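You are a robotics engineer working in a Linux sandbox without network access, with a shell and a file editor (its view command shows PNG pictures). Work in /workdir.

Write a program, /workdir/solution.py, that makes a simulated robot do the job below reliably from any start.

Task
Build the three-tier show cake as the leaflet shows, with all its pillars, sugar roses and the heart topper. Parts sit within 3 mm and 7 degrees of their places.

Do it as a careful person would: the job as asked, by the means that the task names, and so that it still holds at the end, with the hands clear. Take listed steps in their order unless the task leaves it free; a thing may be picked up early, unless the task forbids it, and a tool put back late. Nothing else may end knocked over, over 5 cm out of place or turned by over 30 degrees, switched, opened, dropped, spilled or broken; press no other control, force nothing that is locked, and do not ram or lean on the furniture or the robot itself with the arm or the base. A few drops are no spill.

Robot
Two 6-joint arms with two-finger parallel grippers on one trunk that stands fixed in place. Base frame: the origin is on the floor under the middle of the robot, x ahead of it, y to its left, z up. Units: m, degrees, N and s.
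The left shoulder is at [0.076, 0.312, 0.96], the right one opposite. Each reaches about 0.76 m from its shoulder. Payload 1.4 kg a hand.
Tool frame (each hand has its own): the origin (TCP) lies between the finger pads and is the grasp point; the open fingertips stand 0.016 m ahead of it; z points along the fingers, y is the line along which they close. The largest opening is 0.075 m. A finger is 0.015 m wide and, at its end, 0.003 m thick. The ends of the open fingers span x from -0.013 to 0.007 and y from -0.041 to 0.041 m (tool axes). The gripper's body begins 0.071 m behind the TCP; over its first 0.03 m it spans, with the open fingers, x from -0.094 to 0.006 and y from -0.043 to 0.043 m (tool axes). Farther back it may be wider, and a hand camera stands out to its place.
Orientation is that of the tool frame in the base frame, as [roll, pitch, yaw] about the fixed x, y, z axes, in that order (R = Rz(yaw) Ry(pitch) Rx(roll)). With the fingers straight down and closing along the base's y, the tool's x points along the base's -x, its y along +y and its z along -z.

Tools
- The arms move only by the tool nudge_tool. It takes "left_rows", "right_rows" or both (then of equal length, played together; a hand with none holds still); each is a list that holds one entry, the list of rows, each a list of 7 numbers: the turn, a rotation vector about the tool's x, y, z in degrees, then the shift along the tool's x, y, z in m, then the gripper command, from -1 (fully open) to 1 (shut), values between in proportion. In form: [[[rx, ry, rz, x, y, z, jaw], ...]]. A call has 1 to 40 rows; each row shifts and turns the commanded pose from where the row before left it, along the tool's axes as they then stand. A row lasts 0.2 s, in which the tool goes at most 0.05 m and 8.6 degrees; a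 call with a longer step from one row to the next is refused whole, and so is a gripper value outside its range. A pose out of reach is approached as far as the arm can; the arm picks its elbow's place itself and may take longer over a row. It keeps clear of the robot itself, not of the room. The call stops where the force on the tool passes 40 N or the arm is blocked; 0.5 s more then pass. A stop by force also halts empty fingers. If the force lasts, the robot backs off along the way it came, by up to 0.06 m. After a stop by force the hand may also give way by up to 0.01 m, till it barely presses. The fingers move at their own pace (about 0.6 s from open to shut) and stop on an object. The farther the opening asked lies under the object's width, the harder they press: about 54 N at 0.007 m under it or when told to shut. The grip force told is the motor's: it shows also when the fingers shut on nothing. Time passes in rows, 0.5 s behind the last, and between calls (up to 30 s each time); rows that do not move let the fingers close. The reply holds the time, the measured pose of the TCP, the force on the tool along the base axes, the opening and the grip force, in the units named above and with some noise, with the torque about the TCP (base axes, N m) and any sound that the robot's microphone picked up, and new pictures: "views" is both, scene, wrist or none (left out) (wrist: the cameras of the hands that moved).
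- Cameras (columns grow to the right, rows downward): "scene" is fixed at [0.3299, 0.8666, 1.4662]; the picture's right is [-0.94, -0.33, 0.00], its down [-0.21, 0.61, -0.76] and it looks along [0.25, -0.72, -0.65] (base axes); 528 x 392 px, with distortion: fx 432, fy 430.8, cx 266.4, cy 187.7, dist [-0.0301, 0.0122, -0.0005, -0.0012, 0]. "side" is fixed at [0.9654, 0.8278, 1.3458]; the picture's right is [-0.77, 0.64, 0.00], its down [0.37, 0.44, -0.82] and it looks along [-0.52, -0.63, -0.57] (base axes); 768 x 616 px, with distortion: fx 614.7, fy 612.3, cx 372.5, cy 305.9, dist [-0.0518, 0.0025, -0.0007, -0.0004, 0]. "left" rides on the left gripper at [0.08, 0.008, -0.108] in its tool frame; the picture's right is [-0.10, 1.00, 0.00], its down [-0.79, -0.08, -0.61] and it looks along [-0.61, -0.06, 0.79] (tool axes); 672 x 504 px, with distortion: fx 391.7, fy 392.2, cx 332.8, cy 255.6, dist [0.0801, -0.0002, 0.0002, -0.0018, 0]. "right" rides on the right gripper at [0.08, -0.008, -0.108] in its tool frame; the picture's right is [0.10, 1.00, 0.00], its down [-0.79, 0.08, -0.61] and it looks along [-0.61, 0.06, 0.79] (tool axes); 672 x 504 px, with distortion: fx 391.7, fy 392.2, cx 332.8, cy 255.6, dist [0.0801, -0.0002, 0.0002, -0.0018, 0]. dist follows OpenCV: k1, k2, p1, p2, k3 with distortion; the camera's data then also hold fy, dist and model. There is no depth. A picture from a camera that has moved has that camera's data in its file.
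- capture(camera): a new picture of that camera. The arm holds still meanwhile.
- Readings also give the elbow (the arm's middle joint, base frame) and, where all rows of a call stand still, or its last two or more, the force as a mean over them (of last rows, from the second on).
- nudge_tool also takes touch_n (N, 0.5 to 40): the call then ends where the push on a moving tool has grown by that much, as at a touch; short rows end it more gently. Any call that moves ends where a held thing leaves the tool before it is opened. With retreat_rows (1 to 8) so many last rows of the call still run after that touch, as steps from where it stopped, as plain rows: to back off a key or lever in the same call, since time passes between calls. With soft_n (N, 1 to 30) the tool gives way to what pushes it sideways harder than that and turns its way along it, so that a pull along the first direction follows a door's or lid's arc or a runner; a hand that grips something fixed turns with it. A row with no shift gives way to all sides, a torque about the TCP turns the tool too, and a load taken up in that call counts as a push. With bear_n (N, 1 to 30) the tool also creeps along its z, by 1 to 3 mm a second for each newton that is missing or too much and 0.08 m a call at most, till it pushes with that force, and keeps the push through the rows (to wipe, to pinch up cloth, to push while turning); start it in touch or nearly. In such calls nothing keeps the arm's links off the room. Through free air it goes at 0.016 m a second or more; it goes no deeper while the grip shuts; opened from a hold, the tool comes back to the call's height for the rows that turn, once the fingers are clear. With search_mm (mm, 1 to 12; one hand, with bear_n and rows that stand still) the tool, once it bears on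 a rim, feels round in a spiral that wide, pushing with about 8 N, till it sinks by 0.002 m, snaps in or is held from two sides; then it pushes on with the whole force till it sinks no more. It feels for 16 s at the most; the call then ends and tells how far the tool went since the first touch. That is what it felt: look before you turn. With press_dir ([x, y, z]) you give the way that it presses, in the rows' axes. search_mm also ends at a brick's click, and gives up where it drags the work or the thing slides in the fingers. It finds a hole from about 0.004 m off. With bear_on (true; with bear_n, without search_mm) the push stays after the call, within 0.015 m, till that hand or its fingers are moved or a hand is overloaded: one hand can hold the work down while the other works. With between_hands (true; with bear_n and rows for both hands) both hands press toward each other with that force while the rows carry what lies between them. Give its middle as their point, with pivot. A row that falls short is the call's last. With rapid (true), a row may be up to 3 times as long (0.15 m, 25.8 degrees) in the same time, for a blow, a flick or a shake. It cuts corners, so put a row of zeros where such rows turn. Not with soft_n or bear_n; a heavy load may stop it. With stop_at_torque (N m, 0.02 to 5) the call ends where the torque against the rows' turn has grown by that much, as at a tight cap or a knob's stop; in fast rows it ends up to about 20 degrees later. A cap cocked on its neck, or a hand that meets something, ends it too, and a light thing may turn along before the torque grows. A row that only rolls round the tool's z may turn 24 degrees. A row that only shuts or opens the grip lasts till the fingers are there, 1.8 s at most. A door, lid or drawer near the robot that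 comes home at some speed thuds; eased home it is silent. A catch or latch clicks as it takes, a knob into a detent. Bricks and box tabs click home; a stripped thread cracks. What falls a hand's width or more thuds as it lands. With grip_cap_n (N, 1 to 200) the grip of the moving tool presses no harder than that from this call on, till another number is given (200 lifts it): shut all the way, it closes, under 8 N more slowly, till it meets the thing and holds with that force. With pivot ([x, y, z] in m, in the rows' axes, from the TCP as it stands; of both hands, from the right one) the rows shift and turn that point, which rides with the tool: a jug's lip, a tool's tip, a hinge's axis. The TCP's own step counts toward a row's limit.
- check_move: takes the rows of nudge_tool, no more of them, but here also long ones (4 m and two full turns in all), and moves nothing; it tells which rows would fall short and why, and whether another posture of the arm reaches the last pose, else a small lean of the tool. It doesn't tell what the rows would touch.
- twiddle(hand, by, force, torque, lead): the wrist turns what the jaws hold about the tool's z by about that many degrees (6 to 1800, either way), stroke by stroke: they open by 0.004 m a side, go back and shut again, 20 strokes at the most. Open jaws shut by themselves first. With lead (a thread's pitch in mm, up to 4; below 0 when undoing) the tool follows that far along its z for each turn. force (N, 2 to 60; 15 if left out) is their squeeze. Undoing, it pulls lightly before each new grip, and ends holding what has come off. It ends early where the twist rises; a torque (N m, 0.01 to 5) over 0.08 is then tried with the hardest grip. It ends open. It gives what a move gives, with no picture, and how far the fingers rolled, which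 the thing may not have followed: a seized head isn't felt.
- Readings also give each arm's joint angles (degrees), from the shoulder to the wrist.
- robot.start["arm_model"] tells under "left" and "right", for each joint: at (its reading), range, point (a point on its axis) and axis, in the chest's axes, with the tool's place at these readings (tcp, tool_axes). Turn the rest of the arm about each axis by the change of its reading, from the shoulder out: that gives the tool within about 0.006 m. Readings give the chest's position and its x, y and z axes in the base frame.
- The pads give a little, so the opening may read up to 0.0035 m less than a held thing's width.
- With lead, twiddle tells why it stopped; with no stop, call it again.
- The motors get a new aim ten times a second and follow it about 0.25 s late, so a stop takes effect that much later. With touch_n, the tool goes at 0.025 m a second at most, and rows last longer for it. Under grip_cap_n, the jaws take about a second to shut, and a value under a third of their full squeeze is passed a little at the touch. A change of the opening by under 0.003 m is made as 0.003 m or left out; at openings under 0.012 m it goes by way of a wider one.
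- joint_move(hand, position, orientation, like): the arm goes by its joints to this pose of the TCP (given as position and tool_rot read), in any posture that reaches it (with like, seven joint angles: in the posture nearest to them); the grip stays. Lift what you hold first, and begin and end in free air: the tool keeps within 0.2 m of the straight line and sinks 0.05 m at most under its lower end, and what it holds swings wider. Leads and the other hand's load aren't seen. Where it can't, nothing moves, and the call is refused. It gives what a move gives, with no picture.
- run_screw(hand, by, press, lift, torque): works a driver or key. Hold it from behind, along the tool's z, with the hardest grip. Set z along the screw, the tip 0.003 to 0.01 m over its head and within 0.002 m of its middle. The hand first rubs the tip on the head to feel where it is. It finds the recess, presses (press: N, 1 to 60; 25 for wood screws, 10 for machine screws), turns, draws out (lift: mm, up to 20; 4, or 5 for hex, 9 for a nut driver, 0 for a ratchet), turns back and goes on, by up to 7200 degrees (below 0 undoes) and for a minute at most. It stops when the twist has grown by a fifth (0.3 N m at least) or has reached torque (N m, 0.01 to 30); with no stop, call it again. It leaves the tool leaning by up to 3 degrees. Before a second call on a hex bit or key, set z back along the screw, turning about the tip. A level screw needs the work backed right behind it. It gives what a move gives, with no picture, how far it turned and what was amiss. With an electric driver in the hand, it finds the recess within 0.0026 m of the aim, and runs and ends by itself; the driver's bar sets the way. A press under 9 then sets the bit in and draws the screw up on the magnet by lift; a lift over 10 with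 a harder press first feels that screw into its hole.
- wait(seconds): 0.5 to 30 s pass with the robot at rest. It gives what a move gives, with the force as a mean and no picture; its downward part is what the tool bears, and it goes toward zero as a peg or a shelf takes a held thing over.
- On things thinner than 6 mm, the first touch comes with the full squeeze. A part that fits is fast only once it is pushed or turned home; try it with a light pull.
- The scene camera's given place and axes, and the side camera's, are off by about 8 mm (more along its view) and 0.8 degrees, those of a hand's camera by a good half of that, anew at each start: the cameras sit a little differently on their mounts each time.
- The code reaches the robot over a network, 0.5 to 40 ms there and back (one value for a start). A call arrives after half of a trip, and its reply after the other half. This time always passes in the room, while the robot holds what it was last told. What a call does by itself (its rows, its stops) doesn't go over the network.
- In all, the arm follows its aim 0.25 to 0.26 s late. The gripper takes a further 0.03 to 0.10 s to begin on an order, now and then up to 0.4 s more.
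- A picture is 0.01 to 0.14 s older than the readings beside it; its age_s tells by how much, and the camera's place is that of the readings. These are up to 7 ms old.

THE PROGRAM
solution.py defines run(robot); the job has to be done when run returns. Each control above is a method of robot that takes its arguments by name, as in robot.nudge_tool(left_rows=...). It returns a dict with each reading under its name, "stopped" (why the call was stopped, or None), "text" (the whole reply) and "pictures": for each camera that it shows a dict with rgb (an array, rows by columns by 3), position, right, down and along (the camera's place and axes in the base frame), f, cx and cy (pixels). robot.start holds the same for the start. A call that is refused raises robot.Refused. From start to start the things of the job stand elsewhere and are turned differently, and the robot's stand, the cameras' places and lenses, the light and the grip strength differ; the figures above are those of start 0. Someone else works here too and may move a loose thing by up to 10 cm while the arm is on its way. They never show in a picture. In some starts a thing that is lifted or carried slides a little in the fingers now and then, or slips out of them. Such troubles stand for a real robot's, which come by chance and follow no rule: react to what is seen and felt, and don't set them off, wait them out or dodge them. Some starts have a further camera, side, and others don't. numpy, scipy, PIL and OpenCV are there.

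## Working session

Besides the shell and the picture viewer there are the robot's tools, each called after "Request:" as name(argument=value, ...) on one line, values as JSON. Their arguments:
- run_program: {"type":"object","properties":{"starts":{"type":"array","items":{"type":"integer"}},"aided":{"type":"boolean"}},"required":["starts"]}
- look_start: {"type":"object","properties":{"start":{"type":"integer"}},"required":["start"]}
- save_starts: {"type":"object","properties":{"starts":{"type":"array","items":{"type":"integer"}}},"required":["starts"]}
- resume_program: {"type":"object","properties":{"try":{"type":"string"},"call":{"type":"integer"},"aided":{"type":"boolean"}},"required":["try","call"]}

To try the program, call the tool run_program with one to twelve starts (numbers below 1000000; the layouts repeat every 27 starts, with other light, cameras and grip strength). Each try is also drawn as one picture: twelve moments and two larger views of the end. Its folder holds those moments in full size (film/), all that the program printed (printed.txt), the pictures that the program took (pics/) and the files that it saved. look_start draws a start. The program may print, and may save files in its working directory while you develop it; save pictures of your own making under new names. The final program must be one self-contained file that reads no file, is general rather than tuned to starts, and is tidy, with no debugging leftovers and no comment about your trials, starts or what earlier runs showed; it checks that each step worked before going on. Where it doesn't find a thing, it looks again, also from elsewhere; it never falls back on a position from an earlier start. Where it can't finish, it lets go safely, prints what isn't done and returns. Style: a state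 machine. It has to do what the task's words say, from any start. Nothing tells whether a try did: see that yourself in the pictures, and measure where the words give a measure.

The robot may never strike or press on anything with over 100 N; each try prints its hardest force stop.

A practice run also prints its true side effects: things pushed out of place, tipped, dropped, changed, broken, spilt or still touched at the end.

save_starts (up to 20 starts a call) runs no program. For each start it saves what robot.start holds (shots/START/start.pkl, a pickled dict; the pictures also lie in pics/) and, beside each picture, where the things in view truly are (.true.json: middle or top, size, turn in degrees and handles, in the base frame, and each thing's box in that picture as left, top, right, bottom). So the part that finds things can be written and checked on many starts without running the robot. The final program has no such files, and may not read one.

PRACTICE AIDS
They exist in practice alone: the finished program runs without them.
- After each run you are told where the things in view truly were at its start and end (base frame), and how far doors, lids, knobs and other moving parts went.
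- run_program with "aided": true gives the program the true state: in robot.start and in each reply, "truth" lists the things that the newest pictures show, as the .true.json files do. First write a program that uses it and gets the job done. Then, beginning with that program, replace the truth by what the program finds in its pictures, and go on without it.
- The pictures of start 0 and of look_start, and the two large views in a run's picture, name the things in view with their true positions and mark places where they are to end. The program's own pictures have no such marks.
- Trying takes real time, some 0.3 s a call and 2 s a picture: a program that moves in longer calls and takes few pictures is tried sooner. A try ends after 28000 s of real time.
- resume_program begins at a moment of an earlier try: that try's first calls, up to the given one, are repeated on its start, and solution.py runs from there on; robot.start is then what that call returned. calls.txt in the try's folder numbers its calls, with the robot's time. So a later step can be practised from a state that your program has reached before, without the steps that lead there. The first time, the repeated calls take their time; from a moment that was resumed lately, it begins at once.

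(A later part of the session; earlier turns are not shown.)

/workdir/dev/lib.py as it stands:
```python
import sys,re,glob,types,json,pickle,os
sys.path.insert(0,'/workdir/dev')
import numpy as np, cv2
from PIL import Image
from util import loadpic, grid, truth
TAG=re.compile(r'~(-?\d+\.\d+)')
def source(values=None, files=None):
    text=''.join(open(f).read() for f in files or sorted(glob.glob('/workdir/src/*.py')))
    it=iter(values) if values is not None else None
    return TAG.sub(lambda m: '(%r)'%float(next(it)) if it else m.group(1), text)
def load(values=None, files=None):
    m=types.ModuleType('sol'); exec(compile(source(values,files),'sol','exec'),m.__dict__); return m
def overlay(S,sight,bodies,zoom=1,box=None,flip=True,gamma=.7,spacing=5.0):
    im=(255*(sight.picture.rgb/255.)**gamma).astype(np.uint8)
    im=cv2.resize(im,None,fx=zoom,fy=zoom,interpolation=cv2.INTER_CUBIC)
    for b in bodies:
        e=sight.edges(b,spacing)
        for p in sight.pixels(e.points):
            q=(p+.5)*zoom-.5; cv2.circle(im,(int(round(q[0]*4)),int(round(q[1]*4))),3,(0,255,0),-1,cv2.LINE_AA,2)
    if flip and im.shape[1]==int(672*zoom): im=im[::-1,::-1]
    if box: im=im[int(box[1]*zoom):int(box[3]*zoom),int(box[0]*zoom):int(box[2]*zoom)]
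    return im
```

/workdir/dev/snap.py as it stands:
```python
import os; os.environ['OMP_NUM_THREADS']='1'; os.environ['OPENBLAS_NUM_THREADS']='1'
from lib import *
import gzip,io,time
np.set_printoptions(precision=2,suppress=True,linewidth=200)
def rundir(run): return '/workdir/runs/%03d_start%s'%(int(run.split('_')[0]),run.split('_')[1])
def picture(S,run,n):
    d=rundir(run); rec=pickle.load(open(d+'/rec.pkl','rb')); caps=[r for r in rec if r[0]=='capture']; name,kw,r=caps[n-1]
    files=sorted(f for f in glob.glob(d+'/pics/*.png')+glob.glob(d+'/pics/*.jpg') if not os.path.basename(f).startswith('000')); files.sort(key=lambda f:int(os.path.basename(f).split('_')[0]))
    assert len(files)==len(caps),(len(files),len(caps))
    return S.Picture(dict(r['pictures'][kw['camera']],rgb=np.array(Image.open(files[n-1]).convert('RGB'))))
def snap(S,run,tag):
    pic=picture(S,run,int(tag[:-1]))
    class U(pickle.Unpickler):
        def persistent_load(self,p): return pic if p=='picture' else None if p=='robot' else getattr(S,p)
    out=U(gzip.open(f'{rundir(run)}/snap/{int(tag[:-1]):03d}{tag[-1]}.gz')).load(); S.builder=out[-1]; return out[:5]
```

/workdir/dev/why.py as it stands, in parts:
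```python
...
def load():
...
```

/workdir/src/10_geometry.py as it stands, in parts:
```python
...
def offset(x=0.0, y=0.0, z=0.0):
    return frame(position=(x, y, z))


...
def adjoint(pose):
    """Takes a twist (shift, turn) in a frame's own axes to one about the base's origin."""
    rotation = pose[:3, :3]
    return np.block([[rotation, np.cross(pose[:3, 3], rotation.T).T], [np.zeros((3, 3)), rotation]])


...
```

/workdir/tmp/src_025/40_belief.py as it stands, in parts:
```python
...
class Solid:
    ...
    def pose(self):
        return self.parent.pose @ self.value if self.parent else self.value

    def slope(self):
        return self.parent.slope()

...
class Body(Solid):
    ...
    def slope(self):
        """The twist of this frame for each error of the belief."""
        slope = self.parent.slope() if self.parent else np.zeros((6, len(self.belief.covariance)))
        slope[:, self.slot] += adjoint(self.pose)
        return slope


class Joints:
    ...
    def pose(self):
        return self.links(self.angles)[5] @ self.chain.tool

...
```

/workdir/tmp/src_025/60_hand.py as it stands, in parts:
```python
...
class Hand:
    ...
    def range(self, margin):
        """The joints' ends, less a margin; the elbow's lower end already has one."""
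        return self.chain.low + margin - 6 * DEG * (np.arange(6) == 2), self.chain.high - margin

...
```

Request:
run_program(starts=[408,409,410,411,412,413,414,415,416,417,418,419])

```text
start 408: the program ran to its end; ended at 784 s after 572 calls; force stops 0; side effects: none; picture: runs/026_start408/film.png
truly, at the start (base frame, m): large dummy tier middle [0.608, 0.028, 0.783], turned -98.0 degrees; medium dummy tier middle [0.525, 0.407, 0.803], turned -88.0 degrees; small dummy tier middle [0.552, -0.379, 0.798], turned -71.0 degrees; long pillar middle [0.46, 0.27, 0.794], turned 88.0 degrees; short pillar middle [0.458, 0.214, 0.786], turned 88.0 degrees; long pillar middle [0.518, 0.269, 0.794], turned 88.0 degrees; short pillar middle [0.516, 0.213, 0.786], turned 88.0 degrees; long pillar middle [0.576, 0.267, 0.794], turned 88.0 degrees; short pillar middle [0.574, 0.211, 0.786], turned 88.0 degrees; pink sugar rose middle [0.472, -0.213, 0.774], turned -120.0 degrees; pink sugar rose middle [0.53, -0.157, 0.774], turned 140.0 degrees; pink sugar rose middle [0.588, -0.213, 0.774], turned -20.0 degrees; red sugar rose middle [0.472, -0.157, 0.778], turned 90.0 degrees; yellow sugar rose middle [0.53, -0.213, 0.774], turned -70.0 degrees; heart topper middle [0.588, -0.157, 0.793], turned -90.0 degrees; wooden riser middle [0.552, -0.379, 0.758], turned 84.0 degrees
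truly, at the end (base frame, m): large dummy tier middle [0.608, 0.028, 0.783], turned -98.0 degrees; medium dummy tier middle [0.608, 0.028, 0.916], turned -98.0 degrees; small dummy tier middle [0.607, 0.027, 1.023], turned -98.0 degrees; long pillar middle [0.654, 0.022, 0.845], turned 84.0 degrees; short pillar middle [0.641, 0.023, 0.965], turned 73.0 degrees; long pillar middle [0.59, 0.071, 0.845], turned 83.0 degrees; short pillar middle [0.595, 0.059, 0.965], turned 83.0 degrees; long pillar middle [0.579, -0.009, 0.845], turned 82.0 degrees; short pillar middle [0.587, 0.001, 0.965], turned 111.0 degrees; pink sugar rose middle [0.638, -0.043, 0.825], turned -128.0 degrees; pink sugar rose middle [0.656, 0.09, 0.825], turned 136.0 degrees; pink sugar rose middle [0.531, 0.04, 0.825], turned -27.0 degrees; red sugar rose middle [0.608, 0.029, 0.829], turned 82.0 degrees; yellow sugar rose middle [0.607, 0.028, 0.953], turned -77.0 degrees; heart topper middle [0.607, 0.028, 1.074], turned -98.0 degrees; wooden riser middle [0.552, -0.379, 0.758], turned 84.0 degrees
the cake is built

start 409: the program ran to its end; ended at 803 s after 593 calls; force stops 0; side effects: none; picture: runs/026_start409/film.png
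truly, at the start (base frame, m): large dummy tier middle [0.604, 0.016, 0.783], turned -91.0 degrees; medium dummy tier middle [0.505, 0.447, 0.803], turned -104.0 degrees; small dummy tier middle [0.639, -0.353, 0.798], turned -56.0 degrees; long pillar middle [0.479, 0.257, 0.794], turned 90.0 degrees; short pillar middle [0.479, 0.201, 0.786], turned 90.0 degrees; long pillar middle [0.537, 0.257, 0.794], turned 90.0 degrees; short pillar middle [0.537, 0.201, 0.786], turned 90.0 degrees; long pillar middle [0.595, 0.257, 0.794], turned 90.0 degrees; short pillar middle [0.595, 0.201, 0.786], turned 90.0 degrees; pink sugar rose middle [0.472, -0.213, 0.774], turned -120.0 degrees; pink sugar rose middle [0.53, -0.157, 0.774], turned 140.0 degrees; pink sugar rose middle [0.588, -0.213, 0.774], turned -20.0 degrees; red sugar rose middle [0.472, -0.157, 0.778], turned 90.0 degrees; yellow sugar rose middle [0.53, -0.213, 0.774], turned -70.0 degrees; heart topper middle [0.588, -0.157, 0.793], turned -90.0 degrees; wooden riser middle [0.505, 0.447, 0.758], turned 51.0 degrees
truly, at the end (base frame, m): large dummy tier middle [0.604, 0.016, 0.783], turned -91.0 degrees; medium dummy tier middle [0.604, 0.015, 0.916], turned -91.0 degrees; small dummy tier middle [0.604, 0.016, 1.023], turned -91.0 degrees; long pillar middle [0.65, 0.015, 0.845], turned 88.0 degrees; short pillar middle [0.638, 0.015, 0.965], turned 94.0 degrees; long pillar middle [0.581, 0.055, 0.845], turned 90.0 degrees; short pillar middle [0.587, 0.045, 0.965], turned 91.0 degrees; long pillar middle [0.58, -0.025, 0.845], turned 89.0 degrees; short pillar middle [0.587, -0.014, 0.965], turned 114.0 degrees; pink sugar rose middle [0.643, -0.053, 0.825], turned -120.0 degrees; pink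 sugar rose middle [0.644, 0.082, 0.825], turned 139.0 degrees; pink sugar rose middle [0.526, 0.017, 0.825], turned -20.0 degrees; red sugar rose middle [0.605, 0.016, 0.829], turned 89.0 degrees; yellow sugar rose middle [0.604, 0.015, 0.953], turned -72.0 degrees; heart topper middle [0.604, 0.017, 1.074], turned -90.0 degrees; wooden riser middle [0.505, 0.447, 0.758], turned 50.0 degrees
the cake is built

start 410: the program ran to its end; ended at 825 s after 610 calls; force stops 0; side effects: none; picture: runs/026_start410/film.png
truly, at the start (base frame, m): large dummy tier middle [0.582, 0.028, 0.783], turned -93.0 degrees; medium dummy tier middle [0.614, 0.46, 0.803], turned -84.0 degrees; small dummy tier middle [0.465, -0.34, 0.798], turned -38.0 degrees; long pillar middle [0.472, 0.273, 0.794], turned 90.0 degrees; short pillar middle [0.472, 0.217, 0.786], turned 90.0 degrees; long pillar middle [0.53, 0.273, 0.794], turned 90.0 degrees; short pillar middle [0.53, 0.217, 0.786], turned 90.0 degrees; long pillar middle [0.588, 0.273, 0.794], turned 90.0 degrees; short pillar middle [0.588, 0.217, 0.786], turned 90.0 degrees; pink sugar rose middle [0.472, -0.213, 0.774], turned -120.0 degrees; pink sugar rose middle [0.53, -0.157, 0.774], turned 140.0 degrees; pink sugar rose middle [0.588, -0.213, 0.774], turned -20.0 degrees; red sugar rose middle [0.472, -0.157, 0.778], turned 90.0 degrees; yellow sugar rose middle [0.53, -0.213, 0.774], turned -70.0 degrees; heart topper middle [0.588, -0.157, 0.793], turned -90.0 degrees; wooden riser middle [0.465, -0.34, 0.758], turned 117.0 degrees
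truly, at the end (base frame, m): large dummy tier middle [0.582, 0.028, 0.783], turned -93.0 degrees; medium dummy tier middle [0.582, 0.028, 0.916], turned -93.0 degrees; small dummy tier middle [0.581, 0.027, 1.023], turned -92.0 degrees; long pillar middle [0.628, 0.026, 0.845], turned 88.0 degrees; short pillar middle [0.615, 0.026, 0.965], turned 87.0 degrees; long pillar middle [0.56, 0.069, 0.845], turned 87.0 degrees; short pillar middle [0.565, 0.058, 0.965], turned 88.0 degrees; long pillar middle [0.557, -0.011, 0.845], turned 88.0 degrees; short pillar middle [0.563, -0.001, 0.965], turned 88.0 degrees; pink sugar rose middle [0.618, -0.041, 0.825], turned -123.0 degrees; pink sugar rose middle [0.624, 0.095, 0.825], turned 138.0 degrees; pink sugar rose middle [0.504, 0.032, 0.825], turned -22.0 degrees; red sugar rose middle [0.582, 0.029, 0.829], turned 88.0 degrees; yellow sugar rose middle [0.581, 0.028, 0.953], turned -63.0 degrees; heart topper middle [0.581, 0.028, 1.074], turned -92.0 degrees; wooden riser middle [0.465, -0.34, 0.758], turned 118.0 degrees
the cake is built

start 411: the program ran to its end; ended at 789 s after 592 calls; force stops 0; side effects: none; picture: runs/026_start411/film.png
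truly, at the start (base frame, m): large dummy tier middle [0.596, 0.032, 0.783], turned -84.0 degrees; medium dummy tier middle [0.615, 0.406, 0.803], turned -98.0 degrees; small dummy tier middle [0.547, -0.369, 0.798], turned -53.0 degrees; long pillar middle [0.472, 0.273, 0.794], turned 90.0 degrees; short pillar middle [0.472, 0.217, 0.786], turned 90.0 degrees; long pillar middle [0.53, 0.273, 0.794], turned 90.0 degrees; short pillar middle [0.53, 0.217, 0.786], turned 90.0 degrees; long pillar middle [0.588, 0.273, 0.794], turned 90.0 degrees; short pillar middle [0.588, 0.217, 0.786], turned 90.0 degrees; pink sugar rose middle [0.472, -0.213, 0.774], turned -120.0 degrees; pink sugar rose middle [0.53, -0.157, 0.774], turned 140.0 degrees; pink sugar rose middle [0.588, -0.213, 0.774], turned -20.0 degrees; red sugar rose middle [0.472, -0.157, 0.778], turned 90.0 degrees; yellow sugar rose middle [0.53, -0.213, 0.774], turned -70.0 degrees; heart topper middle [0.588, -0.157, 0.793], turned -90.0 degrees; wooden riser middle [0.547, -0.369, 0.758], turned 102.0 degrees
truly, at the end (base frame, m): large dummy tier middle [0.596, 0.032, 0.783], turned -84.0 degrees; medium dummy tier middle [0.597, 0.032, 0.916], turned -84.0 degrees; small dummy tier middle [0.596, 0.031, 1.023], turned -84.0 degrees; long pillar middle [0.642, 0.037, 0.845], turned 95.0 degrees; short pillar middle [0.63, 0.035, 0.965], turned 95.0 degrees; long pillar middle [0.569, 0.07, 0.845], turned 96.0 degrees; short pillar middle [0.577, 0.059, 0.965], turned 98.0 degrees; long pillar middle [0.578, -0.01, 0.845], turned 96.0 degrees; short pillar middle [0.582, 0.001, 0.965], turned 96.0 degrees; pink sugar rose middle [0.642, -0.032, 0.825], turned -115.0 degrees; pink sugar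 rose middle [0.629, 0.103, 0.825], turned 146.0 degrees; pink sugar rose middle [0.519, 0.025, 0.825], turned -15.0 degrees; red sugar rose middle [0.596, 0.033, 0.829], turned 96.0 degrees; yellow sugar rose middle [0.596, 0.032, 0.953], turned -65.0 degrees; heart topper middle [0.595, 0.031, 1.074], turned -85.0 degrees; wooden riser middle [0.547, -0.369, 0.758], turned 102.0 degrees
the cake is built

start 412: the program ran to its end; ended at 764 s after 562 calls; force stops 0; side effects: none; picture: runs/026_start412/film.png
truly, at the start (base frame, m): large dummy tier middle [0.596, 0.025, 0.783], turned -90.0 degrees; medium dummy tier middle [0.571, 0.445, 0.803], turned -86.0 degrees; small dummy tier middle [0.522, -0.364, 0.798], turned -30.0 degrees; long pillar middle [0.446, 0.263, 0.794], turned 91.0 degrees; short pillar middle [0.447, 0.207, 0.786], turned 91.0 degrees; long pillar middle [0.504, 0.265, 0.794], turned 91.0 degrees; short pillar middle [0.505, 0.209, 0.786], turned 91.0 degrees; long pillar middle [0.562, 0.266, 0.794], turned 91.0 degrees; short pillar middle [0.563, 0.21, 0.786], turned 91.0 degrees; pink sugar rose middle [0.463, -0.208, 0.774], turned -122.0 degrees; pink sugar rose middle [0.522, -0.154, 0.774], turned 138.0 degrees; pink sugar rose middle [0.578, -0.212, 0.774], turned -22.0 degrees; red sugar rose middle [0.464, -0.152, 0.778], turned 88.0 degrees; yellow sugar rose middle [0.521, -0.21, 0.774], turned -72.0 degrees; heart topper middle [0.58, -0.156, 0.793], turned -92.0 degrees; wooden riser middle [0.522, -0.364, 0.758], turned 125.0 degrees
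truly, at the end (base frame, m): large dummy tier middle [0.596, 0.025, 0.783], turned -90.0 degrees; medium dummy tier middle [0.596, 0.026, 0.916], turned -90.0 degrees; small dummy tier middle [0.596, 0.027, 1.023], turned -91.0 degrees; long pillar middle [0.642, 0.025, 0.845], turned 90.0 degrees; short pillar middle [0.63, 0.026, 0.965], turned 110.0 degrees; long pillar middle [0.574, 0.065, 0.845], turned 90.0 degrees; short pillar middle [0.579, 0.056, 0.965], turned 89.0 degrees; long pillar middle [0.573, -0.015, 0.845], turned 90.0 degrees; short pillar middle [0.579, -0.003, 0.965], turned 90.0 degrees; pink sugar rose middle [0.635, -0.042, 0.825], turned -120.0 degrees; pink sugar rose middle [0.635, 0.092, 0.825], turned 140.0 degrees; pink sugar rose middle [0.518, 0.027, 0.825], turned -20.0 degrees; red sugar rose middle [0.597, 0.026, 0.829], turned 90.0 degrees; yellow sugar rose middle [0.596, 0.025, 0.953], turned -71.0 degrees; heart topper middle [0.596, 0.028, 1.074], turned -90.0 degrees; wooden riser middle [0.522, -0.364, 0.758], turned 125.0 degrees
the cake is built

start 413: the program ran to its end; ended at 781 s after 593 calls; force stops 0; side effects: none; picture: runs/026_start413/film.png
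truly, at the start (base frame, m): large dummy tier middle [0.606, 0.017, 0.783], turned -87.0 degrees; medium dummy tier middle [0.631, 0.398, 0.803], turned -93.0 degrees; small dummy tier middle [0.529, -0.316, 0.798], turned -94.0 degrees; long pillar middle [0.446, 0.251, 0.794], turned 92.0 degrees; short pillar middle [0.448, 0.195, 0.786], turned 92.0 degrees; long pillar middle [0.504, 0.253, 0.794], turned 92.0 degrees; short pillar middle [0.506, 0.197, 0.786], turned 92.0 degrees; long pillar middle [0.562, 0.255, 0.794], turned 92.0 degrees; short pillar middle [0.564, 0.199, 0.786], turned 92.0 degrees; pink sugar rose middle [0.472, -0.213, 0.774], turned -120.0 degrees; pink sugar rose middle [0.53, -0.157, 0.774], turned 140.0 degrees; pink sugar rose middle [0.588, -0.213, 0.774], turned -20.0 degrees; red sugar rose middle [0.472, -0.157, 0.778], turned 90.0 degrees; yellow sugar rose middle [0.53, -0.213, 0.774], turned -70.0 degrees; heart topper middle [0.588, -0.157, 0.793], turned -90.0 degrees; wooden riser middle [0.529, -0.316, 0.758], turned 61.0 degrees
truly, at the end (base frame, m): large dummy tier middle [0.606, 0.017, 0.783], turned -87.0 degrees; medium dummy tier middle [0.607, 0.016, 0.916], turned -87.0 degrees; small dummy tier middle [0.607, 0.017, 1.023], turned -87.0 degrees; long pillar middle [0.653, 0.019, 0.845], turned 90.0 degrees; short pillar middle [0.64, 0.018, 0.965], turned 119.0 degrees; long pillar middle [0.582, 0.056, 0.845], turned 92.0 degrees; short pillar middle [0.588, 0.045, 0.965], turned 91.0 degrees; long pillar middle [0.585, -0.024, 0.845], turned 94.0 degrees; short pillar middle [0.591, -0.014, 0.965], turned 94.0 degrees; pink sugar rose middle [0.642, 0.087, 0.825], turned -97.0 degrees; pink sugar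 rose middle [0.649, -0.048, 0.825], turned 143.0 degrees; pink sugar rose middle [0.529, 0.014, 0.825], turned -17.0 degrees; red sugar rose middle [0.606, 0.018, 0.829], turned 93.0 degrees; yellow sugar rose middle [0.607, 0.017, 0.953], turned -62.0 degrees; heart topper middle [0.607, 0.018, 1.074], turned -87.0 degrees; wooden riser middle [0.53, -0.316, 0.758], turned 61.0 degrees
the cake is built

start 414: the program ran to its end; ended at 776 s after 555 calls; force stops 0; side effects: none; picture: runs/026_start414/film.png
truly, at the start (base frame, m): large dummy tier middle [0.591, 0.043, 0.783], turned -92.0 degrees; medium dummy tier middle [0.448, 0.429, 0.803], turned -81.0 degrees; small dummy tier middle [0.676, -0.356, 0.798], turned -96.0 degrees; long pillar middle [0.472, 0.273, 0.794], turned 90.0 degrees; short pillar middle [0.472, 0.217, 0.786], turned 90.0 degrees; long pillar middle [0.53, 0.273, 0.794], turned 90.0 degrees; short pillar middle [0.53, 0.217, 0.786], turned 90.0 degrees; long pillar middle [0.588, 0.273, 0.794], turned 90.0 degrees; short pillar middle [0.588, 0.217, 0.786], turned 90.0 degrees; pink sugar rose middle [0.465, -0.196, 0.774], turned -120.0 degrees; pink sugar rose middle [0.522, -0.14, 0.774], turned 140.0 degrees; pink sugar rose middle [0.581, -0.196, 0.774], turned -20.0 degrees; red sugar rose middle [0.464, -0.14, 0.778], turned 90.0 degrees; yellow sugar rose middle [0.523, -0.196, 0.774], turned -70.0 degrees; heart topper middle [0.58, -0.14, 0.793], turned -90.0 degrees; wooden riser middle [0.448, 0.429, 0.758], turned 74.0 degrees
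truly, at the end (base frame, m): large dummy tier middle [0.591, 0.043, 0.783], turned -92.0 degrees; medium dummy tier middle [0.591, 0.043, 0.916], turned -92.0 degrees; small dummy tier middle [0.592, 0.042, 1.023], turned -93.0 degrees; long pillar middle [0.638, 0.041, 0.845], turned 88.0 degrees; short pillar middle [0.626, 0.041, 0.965], turned 93.0 degrees; long pillar middle [0.57, 0.083, 0.845], turned 88.0 degrees; short pillar middle [0.576, 0.073, 0.965], turned 88.0 degrees; long pillar middle [0.567, 0.004, 0.845], turned 88.0 degrees; short pillar middle [0.573, 0.014, 0.965], turned 89.0 degrees; pink sugar rose middle [0.627, -0.026, 0.825], turned -122.0 degrees; pink sugar rose middle [0.634, 0.109, 0.825], turned 138.0 degrees; pink sugar rose middle [0.513, 0.046, 0.825], turned -23.0 degrees; red sugar rose middle [0.592, 0.043, 0.829], turned 87.0 degrees; yellow sugar rose middle [0.591, 0.043, 0.953], turned -72.0 degrees; heart topper middle [0.592, 0.042, 1.074], turned -92.0 degrees; wooden riser middle [0.447, 0.429, 0.758], turned 74.0 degrees
the cake is built

start 415: the program ran to its end; ended at 750 s after 540 calls; force stops 0; side effects: none; picture: runs/026_start415/film.png
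truly, at the start (base frame, m): large dummy tier middle [0.542, 0.033, 0.783], turned -97.0 degrees; medium dummy tier middle [0.635, 0.406, 0.803], turned -96.0 degrees; small dummy tier middle [0.523, -0.341, 0.798], turned -74.0 degrees; long pillar middle [0.472, 0.273, 0.794], turned 90.0 degrees; short pillar middle [0.472, 0.217, 0.786], turned 90.0 degrees; long pillar middle [0.53, 0.273, 0.794], turned 90.0 degrees; short pillar middle [0.53, 0.217, 0.786], turned 90.0 degrees; long pillar middle [0.588, 0.273, 0.794], turned 90.0 degrees; short pillar middle [0.588, 0.217, 0.786], turned 90.0 degrees; pink sugar rose middle [0.463, -0.211, 0.774], turned -119.0 degrees; pink sugar rose middle [0.521, -0.154, 0.774], turned 141.0 degrees; pink sugar rose middle [0.579, -0.209, 0.774], turned -19.0 degrees; red sugar rose middle [0.463, -0.155, 0.778], turned 91.0 degrees; yellow sugar rose middle [0.521, -0.21, 0.774], turned -69.0 degrees; heart topper middle [0.579, -0.153, 0.793], turned -89.0 degrees; wooden riser middle [0.523, -0.341, 0.758], turned 81.0 degrees
truly, at the end (base frame, m): large dummy tier middle [0.542, 0.033, 0.783], turned -97.0 degrees; medium dummy tier middle [0.542, 0.033, 0.916], turned -97.0 degrees; small dummy tier middle [0.541, 0.034, 1.023], turned -97.0 degrees; long pillar middle [0.588, 0.027, 0.845], turned 83.0 degrees; short pillar middle [0.576, 0.029, 0.965], turned 82.0 degrees; long pillar middle [0.524, 0.075, 0.845], turned 83.0 degrees; short pillar middle [0.528, 0.065, 0.965], turned 83.0 degrees; long pillar middle [0.514, -0.004, 0.845], turned 84.0 degrees; short pillar middle [0.521, 0.006, 0.965], turned 83.0 degrees; pink sugar rose middle [0.589, 0.095, 0.825], turned -127.0 degrees; pink sugar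 rose middle [0.572, -0.038, 0.825], turned 132.0 degrees; pink sugar rose middle [0.465, 0.043, 0.825], turned -27.0 degrees; red sugar rose middle [0.542, 0.034, 0.829], turned 83.0 degrees; yellow sugar rose middle [0.543, 0.033, 0.953], turned -77.0 degrees; heart topper middle [0.541, 0.033, 1.074], turned -97.0 degrees; wooden riser middle [0.523, -0.341, 0.758], turned 81.0 degrees
the cake is built

start 416: the program ran to its end; ended at 814 s after 614 calls; force stops 0; side effects: none; picture: runs/026_start416/film.png
truly, at the start (base frame, m): large dummy tier middle [0.601, 0.036, 0.783], turned -84.0 degrees; medium dummy tier middle [0.638, 0.463, 0.803], turned -71.0 degrees; small dummy tier middle [0.492, -0.35, 0.798], turned -94.0 degrees; long pillar middle [0.472, 0.273, 0.794], turned 90.0 degrees; short pillar middle [0.472, 0.217, 0.786], turned 90.0 degrees; long pillar middle [0.53, 0.273, 0.794], turned 90.0 degrees; short pillar middle [0.53, 0.217, 0.786], turned 90.0 degrees; long pillar middle [0.588, 0.273, 0.794], turned 90.0 degrees; short pillar middle [0.588, 0.217, 0.786], turned 90.0 degrees; pink sugar rose middle [0.472, -0.213, 0.774], turned -120.0 degrees; pink sugar rose middle [0.53, -0.157, 0.774], turned 140.0 degrees; pink sugar rose middle [0.588, -0.213, 0.774], turned -20.0 degrees; red sugar rose middle [0.472, -0.157, 0.778], turned 90.0 degrees; yellow sugar rose middle [0.53, -0.213, 0.774], turned -70.0 degrees; heart topper middle [0.588, -0.157, 0.793], turned -90.0 degrees; wooden riser middle [0.492, -0.35, 0.758], turned 61.0 degrees
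truly, at the end (base frame, m): large dummy tier middle [0.601, 0.036, 0.783], turned -84.0 degrees; medium dummy tier middle [0.602, 0.036, 0.916], turned -85.0 degrees; small dummy tier middle [0.601, 0.036, 1.023], turned -84.0 degrees; long pillar middle [0.648, 0.04, 0.845], turned 94.0 degrees; short pillar middle [0.635, 0.039, 0.965], turned 93.0 degrees; long pillar middle [0.575, 0.074, 0.845], turned 96.0 degrees; short pillar middle [0.582, 0.064, 0.965], turned 96.0 degrees; long pillar middle [0.583, -0.006, 0.845], turned 95.0 degrees; short pillar middle [0.588, 0.005, 0.965], turned 96.0 degrees; pink sugar rose middle [0.648, -0.028, 0.825], turned -114.0 degrees; pink sugar rose middle [0.635, 0.107, 0.825], turned 146.0 degrees; pink sugar rose middle [0.524, 0.029, 0.825], turned -15.0 degrees; red sugar rose middle [0.602, 0.037, 0.829], turned 96.0 degrees; yellow sugar rose middle [0.601, 0.036, 0.953], turned -69.0 degrees; heart topper middle [0.601, 0.037, 1.074], turned -85.0 degrees; wooden riser middle [0.492, -0.35, 0.758], turned 61.0 degrees
the cake is built

start 417: the program ran to its end; ended at 725 s after 525 calls; force stops 0; side effects: none; picture: runs/026_start417/film.png
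truly, at the start (base frame, m): large dummy tier middle [0.559, 0.044, 0.783], turned -88.0 degrees; medium dummy tier middle [0.526, 0.44, 0.803], turned -99.0 degrees; small dummy tier middle [0.448, -0.297, 0.798], turned -87.0 degrees; long pillar middle [0.472, 0.273, 0.794], turned 90.0 degrees; short pillar middle [0.472, 0.217, 0.786], turned 90.0 degrees; long pillar middle [0.53, 0.273, 0.794], turned 90.0 degrees; short pillar middle [0.53, 0.217, 0.786], turned 90.0 degrees; long pillar middle [0.588, 0.273, 0.794], turned 90.0 degrees; short pillar middle [0.588, 0.217, 0.786], turned 90.0 degrees; pink sugar rose middle [0.471, -0.193, 0.774], turned -117.0 degrees; pink sugar rose middle [0.526, -0.134, 0.774], turned 143.0 degrees; pink sugar rose middle [0.587, -0.187, 0.774], turned -17.0 degrees; red sugar rose middle [0.468, -0.137, 0.778], turned 93.0 degrees; yellow sugar rose middle [0.529, -0.19, 0.774], turned -67.0 degrees; heart topper middle [0.584, -0.131, 0.793], turned -87.0 degrees; wooden riser middle [0.448, -0.297, 0.758], turned 68.0 degrees
truly, at the end (base frame, m): large dummy tier middle [0.559, 0.044, 0.783], turned -88.0 degrees; medium dummy tier middle [0.56, 0.043, 0.916], turned -87.0 degrees; small dummy tier middle [0.559, 0.043, 1.023], turned -88.0 degrees; long pillar middle [0.605, 0.045, 0.845], turned 92.0 degrees; short pillar middle [0.593, 0.044, 0.965], turned 93.0 degrees; long pillar middle [0.535, 0.082, 0.845], turned 93.0 degrees; short pillar middle [0.541, 0.072, 0.965], turned 98.0 degrees; long pillar middle [0.538, 0.002, 0.845], turned 92.0 degrees; short pillar middle [0.543, 0.013, 0.965], turned 93.0 degrees; pink sugar rose middle [0.601, -0.022, 0.825], turned -118.0 degrees; pink sugar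 rose middle [0.596, 0.112, 0.825], turned 144.0 degrees; pink sugar rose middle [0.482, 0.04, 0.825], turned -15.0 degrees; red sugar rose middle [0.559, 0.045, 0.829], turned 90.0 degrees; yellow sugar rose middle [0.559, 0.044, 0.953], turned -46.0 degrees; heart topper middle [0.559, 0.043, 1.074], turned -87.0 degrees; wooden riser middle [0.448, -0.297, 0.758], turned 69.0 degrees
the cake is built

start 418: the program ran to its end; ended at 774 s after 554 calls; force stops 0; side effects: none; picture: runs/026_start418/film.png
truly, at the start (base frame, m): large dummy tier middle [0.56, 0.014, 0.783], turned -90.0 degrees; medium dummy tier middle [0.453, 0.444, 0.803], turned -74.0 degrees; small dummy tier middle [0.667, -0.33, 0.798], turned -86.0 degrees; long pillar middle [0.443, 0.26, 0.794], turned 84.0 degrees; short pillar middle [0.438, 0.204, 0.786], turned 84.0 degrees; long pillar middle [0.501, 0.254, 0.794], turned 84.0 degrees; short pillar middle [0.495, 0.198, 0.786], turned 84.0 degrees; long pillar middle [0.559, 0.248, 0.794], turned 84.0 degrees; short pillar middle [0.553, 0.192, 0.786], turned 84.0 degrees; pink sugar rose middle [0.472, -0.213, 0.774], turned -120.0 degrees; pink sugar rose middle [0.53, -0.157, 0.774], turned 140.0 degrees; pink sugar rose middle [0.588, -0.213, 0.774], turned -20.0 degrees; red sugar rose middle [0.472, -0.157, 0.778], turned 90.0 degrees; yellow sugar rose middle [0.53, -0.213, 0.774], turned -70.0 degrees; heart topper middle [0.588, -0.157, 0.793], turned -90.0 degrees; pillar rack middle [0.498, 0.226, 0.758], turned -96.0 degrees
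truly, at the end (base frame, m): large dummy tier middle [0.56, 0.014, 0.783], turned -90.0 degrees; medium dummy tier middle [0.56, 0.015, 0.916], turned -90.0 degrees; small dummy tier middle [0.56, 0.016, 1.023], turned -90.0 degrees; long pillar middle [0.606, 0.015, 0.845], turned 90.0 degrees; short pillar middle [0.594, 0.015, 0.965], turned 90.0 degrees; long pillar middle [0.537, 0.054, 0.845], turned 90.0 degrees; short pillar middle [0.543, 0.044, 0.965], turned 90.0 degrees; long pillar middle [0.537, -0.026, 0.845], turned 90.0 degrees; short pillar middle [0.544, -0.014, 0.965], turned 90.0 degrees; pink sugar rose middle [0.599, 0.083, 0.825], turned -121.0 degrees; pink sugar rose middle [0.599, -0.052, 0.825], turned 140.0 degrees; pink sugar rose middle [0.482, 0.015, 0.825], turned -19.0 degrees; red sugar rose middle [0.56, 0.015, 0.829], turned 91.0 degrees; yellow sugar rose middle [0.56, 0.015, 0.953], turned -70.0 degrees; heart topper middle [0.559, 0.016, 1.074], turned -90.0 degrees; wooden riser middle [0.453, 0.444, 0.758], turned 81.0 degrees
the cake is built

start 419: the program ran to its end; ended at 803 s after 609 calls; force stops 0; side effects: none; picture: runs/026_start419/film.png
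truly, at the start (base frame, m): large dummy tier middle [0.627, 0.018, 0.783], turned -91.0 degrees; medium dummy tier middle [0.474, 0.42, 0.803], turned -95.0 degrees; small dummy tier middle [0.469, -0.363, 0.798], turned -59.0 degrees; long pillar middle [0.462, 0.253, 0.794], turned 91.0 degrees; short pillar middle [0.462, 0.197, 0.786], turned 91.0 degrees; long pillar middle [0.52, 0.254, 0.794], turned 91.0 degrees; short pillar middle [0.52, 0.198, 0.786], turned 91.0 degrees; long pillar middle [0.578, 0.255, 0.794], turned 91.0 degrees; short pillar middle [0.578, 0.199, 0.786], turned 91.0 degrees; pink sugar rose middle [0.472, -0.213, 0.774], turned -120.0 degrees; pink sugar rose middle [0.53, -0.157, 0.774], turned 140.0 degrees; pink sugar rose middle [0.588, -0.213, 0.774], turned -20.0 degrees; red sugar rose middle [0.472, -0.157, 0.778], turned 90.0 degrees; yellow sugar rose middle [0.53, -0.213, 0.774], turned -70.0 degrees; heart topper middle [0.588, -0.157, 0.793], turned -90.0 degrees; wooden riser middle [0.474, 0.42, 0.758], turned 60.0 degrees
truly, at the end (base frame, m): large dummy tier middle [0.627, 0.018, 0.783], turned -91.0 degrees; medium dummy tier middle [0.628, 0.018, 0.916], turned -91.0 degrees; small dummy tier middle [0.629, 0.018, 1.023], turned -91.0 degrees; long pillar middle [0.674, 0.017, 0.845], turned 88.0 degrees; short pillar middle [0.663, 0.018, 0.965], turned 38.0 degrees; long pillar middle [0.605, 0.058, 0.845], turned 89.0 degrees; short pillar middle [0.612, 0.048, 0.965], turned 89.0 degrees; long pillar middle [0.604, -0.022, 0.845], turned 89.0 degrees; short pillar middle [0.611, -0.011, 0.965], turned 114.0 degrees; pink sugar rose middle [0.666, -0.05, 0.825], turned -119.0 degrees; pink sugar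 rose middle [0.668, 0.086, 0.825], turned 149.0 degrees; pink sugar rose middle [0.55, 0.019, 0.825], turned -21.0 degrees; red sugar rose middle [0.628, 0.019, 0.829], turned 89.0 degrees; yellow sugar rose middle [0.629, 0.018, 0.953], turned -72.0 degrees; heart topper middle [0.63, 0.019, 1.074], turned -90.0 degrees; wooden riser middle [0.468, -0.363, 0.758], turned 96.0 degrees
the cake is built
```

```bash
cd /workdir; sed -n 1,75p src/25_parts.py | cut -c1-170
```

```text
# ---------------------------------------------------------------- the kit (mm)

SMALL_HOLE, BIG_HOLE, SOCKET = (4.5, 2.6, 1.9), (7.1, 5.1, 1.9), (7.3, 4.2, 3.2)
LARGE_HEIGHT, MEDIUM_HEIGHT, SMALL_HEIGHT, RACK_HEIGHT, RISER_HEIGHT = 87.0, 66.0, 56.0, 36.0, 36.0
LONG_PILLAR, SHORT_PILLAR = 62.0, 46.0
BOARD_RADIUS = 125 * MM
MEDIUM_SIZE, SMALL_SIZE = (~81.2, ~68.0, MEDIUM_HEIGHT), (~56.5, ~44.6, SMALL_HEIGHT)
CENTRE = (0.0, 0.0)
LONG_PILLAR_SPOTS = ring_of(~46.1 * MM, (0, 120, -120))
SHORT_PILLAR_SPOTS = ring_of(~33.9 * MM, (0, 120, -120))
ROSE_SPOTS = ring_of(~78.1 * MM, (60, -60, 180))
RACK_SPOTS = [(x * MM, y * MM) for x in (-58, 0, 58) for y in (28, -28)]


def icing(radius, base, top):
    """Profile of a cake with its ribbon."""
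    round_edge = [(radius - ~6.6 * (1 - np.cos(a)), top - ~4.2 * (1 - np.sin(a)), 'cake') for a in np.linspace(0, np.pi / 2, 5)]
    ribbon = [(radius + 0.6, base + height, band) for height, band in ((4, 'cake'), (~6.7, 'pink'), (~20.9, 'cake'))]
    return [*ribbon, *round_edge, (0, top, '')]


def cake_hull(radius, base, top):
    return Hull([(x, y, z) for r, z in ((radius, base), (radius, top - 4), (radius - 4, top))
                 for x, y in ring_of(r, range(0, 360, 15))])


def large_shape():
    board, radius = ~12.9, ~99.6
    drum = [(0, 0, ''), (~124.2, 0, 'gold'), (~124.6, board - 1.5, 'gold'), (~123.3, board, 'gold'), (0, board, '')]
    surfaces = [Lathe('board', drum), Lathe('cake', icing(radius, board, LARGE_HEIGHT))]
    surfaces += [Hole('hole', spot, LARGE_HEIGHT, SMALL_HOLE, 'cake') for spot in [CENTRE] + ROSE_SPOTS]
    surfaces += [Hole('hole', spot, LARGE_HEIGHT, BIG_HOLE, 'cake') for spot in LONG_PILLAR_SPOTS]
    return Shape(surfaces, [Hull.drum(125, 0, board), cake_hull(radius, board, LARGE_HEIGHT)])


def tier_shape(plate, radius, height, peg_spots, hole_spots):
    """A tier on its plate, with the pegs under it; heights count from the plate's underside."""
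    thick = ~5.2
    peg = [(0, -11, 'white'), (~1.4, -11, 'white'), (~4.1, ~-9.7, 'white'), (~3.9, 0, '')]
    surfaces = [Lathe('plate', [(0, 0, 'white'), (plate, 0, 'white'), (plate, thick, 'white'), (0, thick, '')], blur=1.0),
                Lathe('cake', icing(radius, thick, height)), Hole('hole', CENTRE, height, SMALL_HOLE, 'cake')]
    surfaces += [Hole('hole', spot, height, BIG_HOLE, 'cake') for spot in hole_spots]
    surfaces += [Lathe('peg', peg, spot) for spot in peg_spots]
    return Shape(surfaces, [Hull.drum(plate + 1, 0, thick), cake_hull(radius, thick, height)])


def riser_shape():
    return Shape([], [Hull.drum(26, 0, RISER_HEIGHT)])


def rack_shape(hole, empty):
    x, y = ~84.5, ~53.7
    outline = [(-x, -y), (x, -y), (x, y), (-x, y)]
    surfaces = [Slab('rack', outline, RACK_HEIGHT, 'wood')]
    surfaces += [Hole('hole', spot, RACK_HEIGHT, hole, 'wood') for spot in empty]
    return Shape(surfaces, [Hull.box((-x, x), (-y, y), (0, RACK_HEIGHT))])


def pillar_shape(height, loose):
    """Heights count from the flange that it stands on; the peg shows only while it is loose."""
    flange, shaft, peg = ~11.8, ~8.6, ~5.0
    rows = [(0, 0), (flange, 0), (flange, ~3.6), (~10.5, ~5.6), (shaft, ~9.8), (~8.3, height - ~8.7),
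            (flange, height - ~3.3), (flange, height), (0, height)]
    surfaces = [Lathe('body', [(*row, 'white') for row in rows]), Hole('socket', CENTRE, height, SOCKET, 'white')]
    if loose:
        surfaces.append(Lathe('peg', [(*row, 'white') for row in ((0, -26), (~3.0, -26), (peg, ~-22.5), (peg, 0))]))
    return Shape(surfaces, [Hull.drum(flange, 0, 3.5), Hull.drum(shaft, 0, height), Hull.drum(flange, height - 4, height)])


def pin(material):
    return Lathe('peg', [(*row, material) for row in ((0, -22), (~0.8, -22), (~2.1, ~-19.0), (~2.1, 0))])
```

```bash
cd /workdir && sed -n 60,215p src/60_hand.py; ls runs/026_start419; tail -3 runs/026_start419/calls.txt
```

```text
    def posture(self, goal):
        """Like `solve`, but where a joint would pass its end, the tool leans about what it holds instead."""
        angles, point = self.solve(goal), self.load.value[:3, 3] if self.load else np.zeros(3)
        levers = np.array([20, 20, 4 if self.load and self.load.is_round else 20]) * MM

        def miss(trial):
            pose = self.pose_at(trial)
            return np.r_[apply(pose, point) - apply(goal, point), levers * turn_vector(pose[:3, :3] @ goal[:3, :3].T)] / MM

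        low, high = np.array(self.range(self.END_MARGIN + 0.8 * DEG)) - self.sag(angles)
        if (np.clip(angles, low, high) == angles).all():
            return angles
        nearest = least_squares(miss, np.clip(angles, low, high), bounds=(low, high))
        if length(nearest.fun) > 5:
            raise Trouble(f'a pose lies out of the {self.side} arm\'s reach')
        return nearest.x

    def range(self, margin):
        """The joints' ends, less a margin; the elbow's lower end already has one."""
        return self.chain.low + margin - 6 * DEG * (np.arange(6) == 2), self.chain.high - margin

    def pose_at(self, angles):
        return self.joints.links(angles)[..., 5, :, :] @ self.chain.tool @ self.tool.value

    def solids(self, angles=None):
        """The arm's shapes, now or in another posture; the two fingers and the palm come first."""
        tool = self.tool if angles is None else Solid(None, self.pose_at(angles), None)
        links = self.joints.links(self.angles if angles is None else angles)
        return ([Solid(tool, offset(y=sign * self.gap / 2), shape, 1.5 * MM) for sign, shape in self.finger_shapes.items()]
                + [Solid(tool, np.eye(4), shape, 3 * MM) for shape in self.palm_shapes]
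                + [Solid(None, links[bone[0]], shape, 5 * MM) for bone, shape in zip(self.bones, self.bone_shapes)])

    def balls(self, angles, gap):
        """For each posture the centres of balls that cover the arm and its load, their radii and wanted clearances."""
        finger = finger_balls() + (0, gap / 2, 0, 0, 0)
        rows = np.r_[finger, finger * (1, -1, 1, 1, 1), self.palm_balls]
        if self.load:
            points = apply(self.load.value, self.load.corners)
            rows = np.r_[rows, np.c_[points, np.tile((0, 3 * MM), (len(points), 1))]]
        links = self.joints.links(angles)
        centres = [apply(links[:, 5] @ self.chain.tool @ self.tool.value, rows[:, :3])]
        for (link, first, last), shares in zip(self.bones, ((0.7,), np.arange(0, 1, 0.2), (0.0, 1.0))):
            centres.append(apply(links[:, link], first + np.outer(shares, last - first)))
        centres = np.concatenate(centres, 1)
        extra = np.ones(centres.shape[1] - len(rows))
        return centres, np.r_[rows[:, 3], extra * self.LINK_RADIUS], np.r_[rows[:, 4], extra * 12 * MM]

    def sag(self, angles):
        """By how much the joints give under the weight that the hand bears."""
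        if not self.burden:
            return np.zeros_like(angles)
        links = self.chain.links(angles)
        arms = (links[..., 5:, :, :] @ self.chain.tool @ self.load.value)[..., :3, 3] - links[..., :3, 3]
        arms -= rotate(links[..., :3, :3], self.chain.points)
        return self.burden * np.cross(rotate(links[..., :3, :3], self.chain.axes), arms)[..., 2] / self.STIFFNESS

    def friction(self):
        return self.FRICTION + 0.1 * np.abs(self.bearing)

    def lead(self):
        """How far each joint trails its aim, beyond what the load accounts for."""
        return self.chain.solve(self.command) - self.angles - self.bearing

    def learn_bias(self, change):
        """A joint that has just moved through free air trails by its friction; the rest of its lead will stay."""
        bias = np.clip(self.lead() - np.sign(change) * self.friction(), -0.7 * self.MOST_LEAD, 0.7 * self.MOST_LEAD)
        self.bias += 0.6 * smooth_step(np.abs(change), 0.08 * DEG, 0.3 * DEG) * (bias - self.bias)

    def aim_for(self, angles):
        return self.chain.forward(np.clip(angles, *self.range(self.END_MARGIN)))

    def play(self, poses, **options):
        """Sends the arm through poses as its motors read them, one for each row."""
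        jaw = float(np.clip(1 - 2 * self.opening / OPEN, -1, 1))
        for first in range(0, len(poses), 40):
            steps = inverse(np.array([self.command, *poses[first:first + 40]])[:-1]) @ poses[first:first + 40]
            rows = np.c_[turn_vector(steps[:, :3, :3]) / DEG, steps[:, :3, 3], np.full(len(steps), jaw)]
            reply = self.robot.nudge_tool(**{self.side + '_rows': [rows.tolist()]}, views='none', **options)
            self.command = poses[first:first + 40][-1]
            self.take_readings(reply)
            distance, angle = apart(self.command, self.reading)
            if reply['stopped'] or distance > 60 * MM or angle > 15 or 'out of reach' in reply['text']:
                self.command, self.bearing, self.astray = self.reading, np.zeros(6), True
                raise Trouble(f'the {self.side} arm stopped: {reply["stopped"] or "it fell short"}')

    def take_new_aim(self):
        """After a stop the arm's aim is unknown; this sets it to where the arm stands."""
        angles, self.astray = self.angles + self.sag(self.angles), False
        aim = self.aim_for(angles)
        orientation = Rotation.from_matrix(aim[:3, :3]).as_euler('xyz', degrees=True)
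        try:
            reply = self.robot.joint_move(hand=self.side, position=aim[:3, 3].tolist(), orientation=orientation.tolist(),
                                          like=np.insert(angles / DEG, 2, 0).tolist())
        except self.robot.Refused:
            return
        self.take_readings(reply)
        self.command, self.bearing, self.bias = aim, self.sag(angles), np.zeros(6)

    @staticmethod
    def stepped(first, last, pace, swing=7.0):
        distance, angle = apart(first, last)
        count = int(max(distance / pace, angle / swing)) + 1
        return blend(first, last, np.arange(1, count + 1) / count)

    def follow(self, postures):
        """Moves straight in joint space through the postures."""
        pace, swing = (25 * MM, 6.0) if self.load else (40 * MM, 8.0)
        poses = [self.command]
        for first, last in zip([self.angles, *postures], postures):
            fine = np.linspace(first, last, int(np.abs(last - first).max() / DEG) + 2)
            fine = self.aim_for(fine + self.sag(fine) + self.bias)
            for pose, following in zip(fine[1:], [*fine[2:], None]):
                if following is None or max(np.divide(apart(poses[-1], following), (pace, swing))) > 1:
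                    poses.extend(self.stepped(poses[-1], pose, 45 * MM, 8.4))
        self.bearing = self.sag(last)
        self.play(np.array(poses[1:] + poses[-1:] * 3))
        self.learn_bias((last - first) / 10)

    def slide(self, goal, pace=12 * MM):
        """Moves straight to a pose, leading each joint by as much as its friction holds it back."""
        angles = self.posture(goal)
        way, lead = np.sign(angles - self.angles), self.lead() - self.bias
        needed = way * np.clip(way * lead, self.friction(), self.MOST_LEAD)
        lead += (needed - lead) * smooth_step(np.abs(angles - self.angles), 0.04 * DEG, 0.2 * DEG)
        self.bearing = self.sag(angles)
        aim = self.aim_for(angles + lead + self.bias + self.bearing)
        self.play(np.r_[self.stepped(self.command, aim, pace), [aim] * 2])

    def settle(self, goal, across=0.6 * MM, height=1.2 * MM, pace=12 * MM, rounds=7):
        """Slides through free air again and again until the readings say that the tool is there."""
        goal = self.pose_at(self.posture(goal))
        point = self.load.value[:3, 3] if self.load else np.zeros(3)
        for _ in range(rounds):
            miss, before = apply(goal, point) - apply(self.tool.pose, point), self.angles
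            if length(miss[:2]) < across and abs(miss[2]) < height and apart(goal, self.tool.pose)[1] < 1:
                return
            self.slide(goal, pace)
            self.learn_bias(self.angles - before)

    def grip(self, opening, force=None):
        self.opening = opening
        self.play(np.array([self.command] * (3 if force else 1)), **({'grip_cap_n': force} if force else {}))
calls.txt
film
film.png
pics
printed.txt
solution.py
607 793.1 s capture
608 797.8 s nudge_tool
609 803.4 s nudge_tool
```

```bash
cd /workdir && cat > dev/stack.py <<'EOF'
# believed offsets of the stack from the large tier's axis, at the last held-part snapshot of each run
from snap import *
S=load()
TRUE={'24':dict(zip([297,*range(309,320)],zip([(-1,-1),(0,0),(0,1),(0,0),(0,-1),(0,-1),(0,-1),(0,-1),(0,0),(0,0),(0,-1),(1,0)],
 [(-1,0),(0,1),(0,2),(2,0),(0,-1),(0,-2),(-1,-1),(0,-2),(-1,0),(1,1),(-1,-2),(0,0)],[(-1,0),(0,0),(0,2),(2,-1),(0,-1),(-1,-2),(0,-1),(-1,-2),(0,1),(0,0),(-2,-1),(-1,0)])))}
run=sys.argv[1]
for d in sorted(glob.glob(f'runs/{int(run):03d}_start*')):
    s=d.split('start')[1]; tag=sorted(glob.glob(d+'/snap/*h.gz'))[-1].split('/')[-1][:-3]
    bench,sight,thing,_,_=snap(S,f'{run}_{s}',tag)
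    L=bench.large.pose; off=lambda b:(b.pose-L)[:2,3]*1e3
    cen=lambda n:np.mean([off(p) for p in bench.parts if p.name==n],0)
    J=(S.adjoint(S.offset(*-bench.small.pose[:3,3]))@(bench.small.slope()-bench.large.slope()))[:2]
    sd=np.sqrt(np.diag(J@bench.belief.covariance@J.T))*1e3
    print(s,thing.name,'long',cen('long pillar'),'med',off(bench.medium),'short',cen('short pillar'),'small',off(bench.small),'sd',sd,'| true med/small/heart',*TRUE.get(run,{}).get(int(s),''))
EOF
python3 dev/stack.py 24
```

```text
297 heart long [ 0.11 -0.33] med [0.27 0.04] short [-0.23 -0.07] small [-0.61 -0.02] sd [0.44 0.73] | true med/small/heart (-1, -1) (-1, 0) (-1, 0)
309 heart long [ 0.11 -0.36] med [-0.09  0.59] short [-0.36  0.31] small [-0.68  0.87] sd [0.49 0.74] | true med/small/heart (0, 0) (0, 1) (0, 0)
310 heart long [ 0.13 -0.27] med [-0.17  0.16] short [-0.2  -0.12] small [-0.44  0.3 ] sd [0.39 0.67] | true med/small/heart (0, 1) (0, 2) (0, 2)
311 heart long [ 0.08 -0.25] med [-0.19  0.07] short [-0.2  -0.21] small [-0.02  0.24] sd [0.41 0.81] | true med/small/heart (0, 0) (2, 0) (2, -1)
312 heart long [ 0.18 -0.28] med [ 0.2  -0.03] short [-0.02 -0.17] small [0.27 0.04] sd [0.51 0.71] | true med/small/heart (0, -1) (0, -1) (0, -1)
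313 heart long [ 0.13 -0.12] med [0.35 0.02] short [ 0.25 -0.24] small [-0.34 -0.24] sd [0.4  0.74] | true med/small/heart (0, -1) (0, -2) (-1, -2)
314 heart long [ 0.15 -0.23] med [0.28 0.06] short [-0.07 -0.06] small [-1.02  0.55] sd [0.39 0.79] | true med/small/heart (0, -1) (-1, -1) (0, -1)
315 heart long [ 0.15 -0.16] med [1.13 0.22] short [ 0.76 -0.  ] small [0.26 0.48] sd [0.46 0.74] | true med/small/heart (0, -1) (0, -2) (-1, -2)
316 heart long [ 0.11 -0.44] med [0.28 0.52] short [0.07 0.39] small [-0.59  0.86] sd [0.52 0.73] | true med/small/heart (0, 0) (-1, 0) (0, 1)
317 heart long [ 0.05 -0.34] med [ 0.09 -0.07] short [ 0.05 -0.15] small [0.24 0.15] sd [0.43 0.76] | true med/small/heart (0, 0) (1, 1) (0, 0)
318 heart long [ 0.24 -0.18] med [0.57 0.25] short [0.26 0.15] small [-0.15  0.43] sd [0.38 0.75] | true med/small/heart (0, -1) (-1, -2) (-2, -1)
319 heart long [ 0.01 -0.26] med [1.05 0.6 ] short [0.77 0.21] small [0.67 0.44] sd [0.47 0.72] | true med/small/heart (1, 0) (0, 0) (-1, 0)
```

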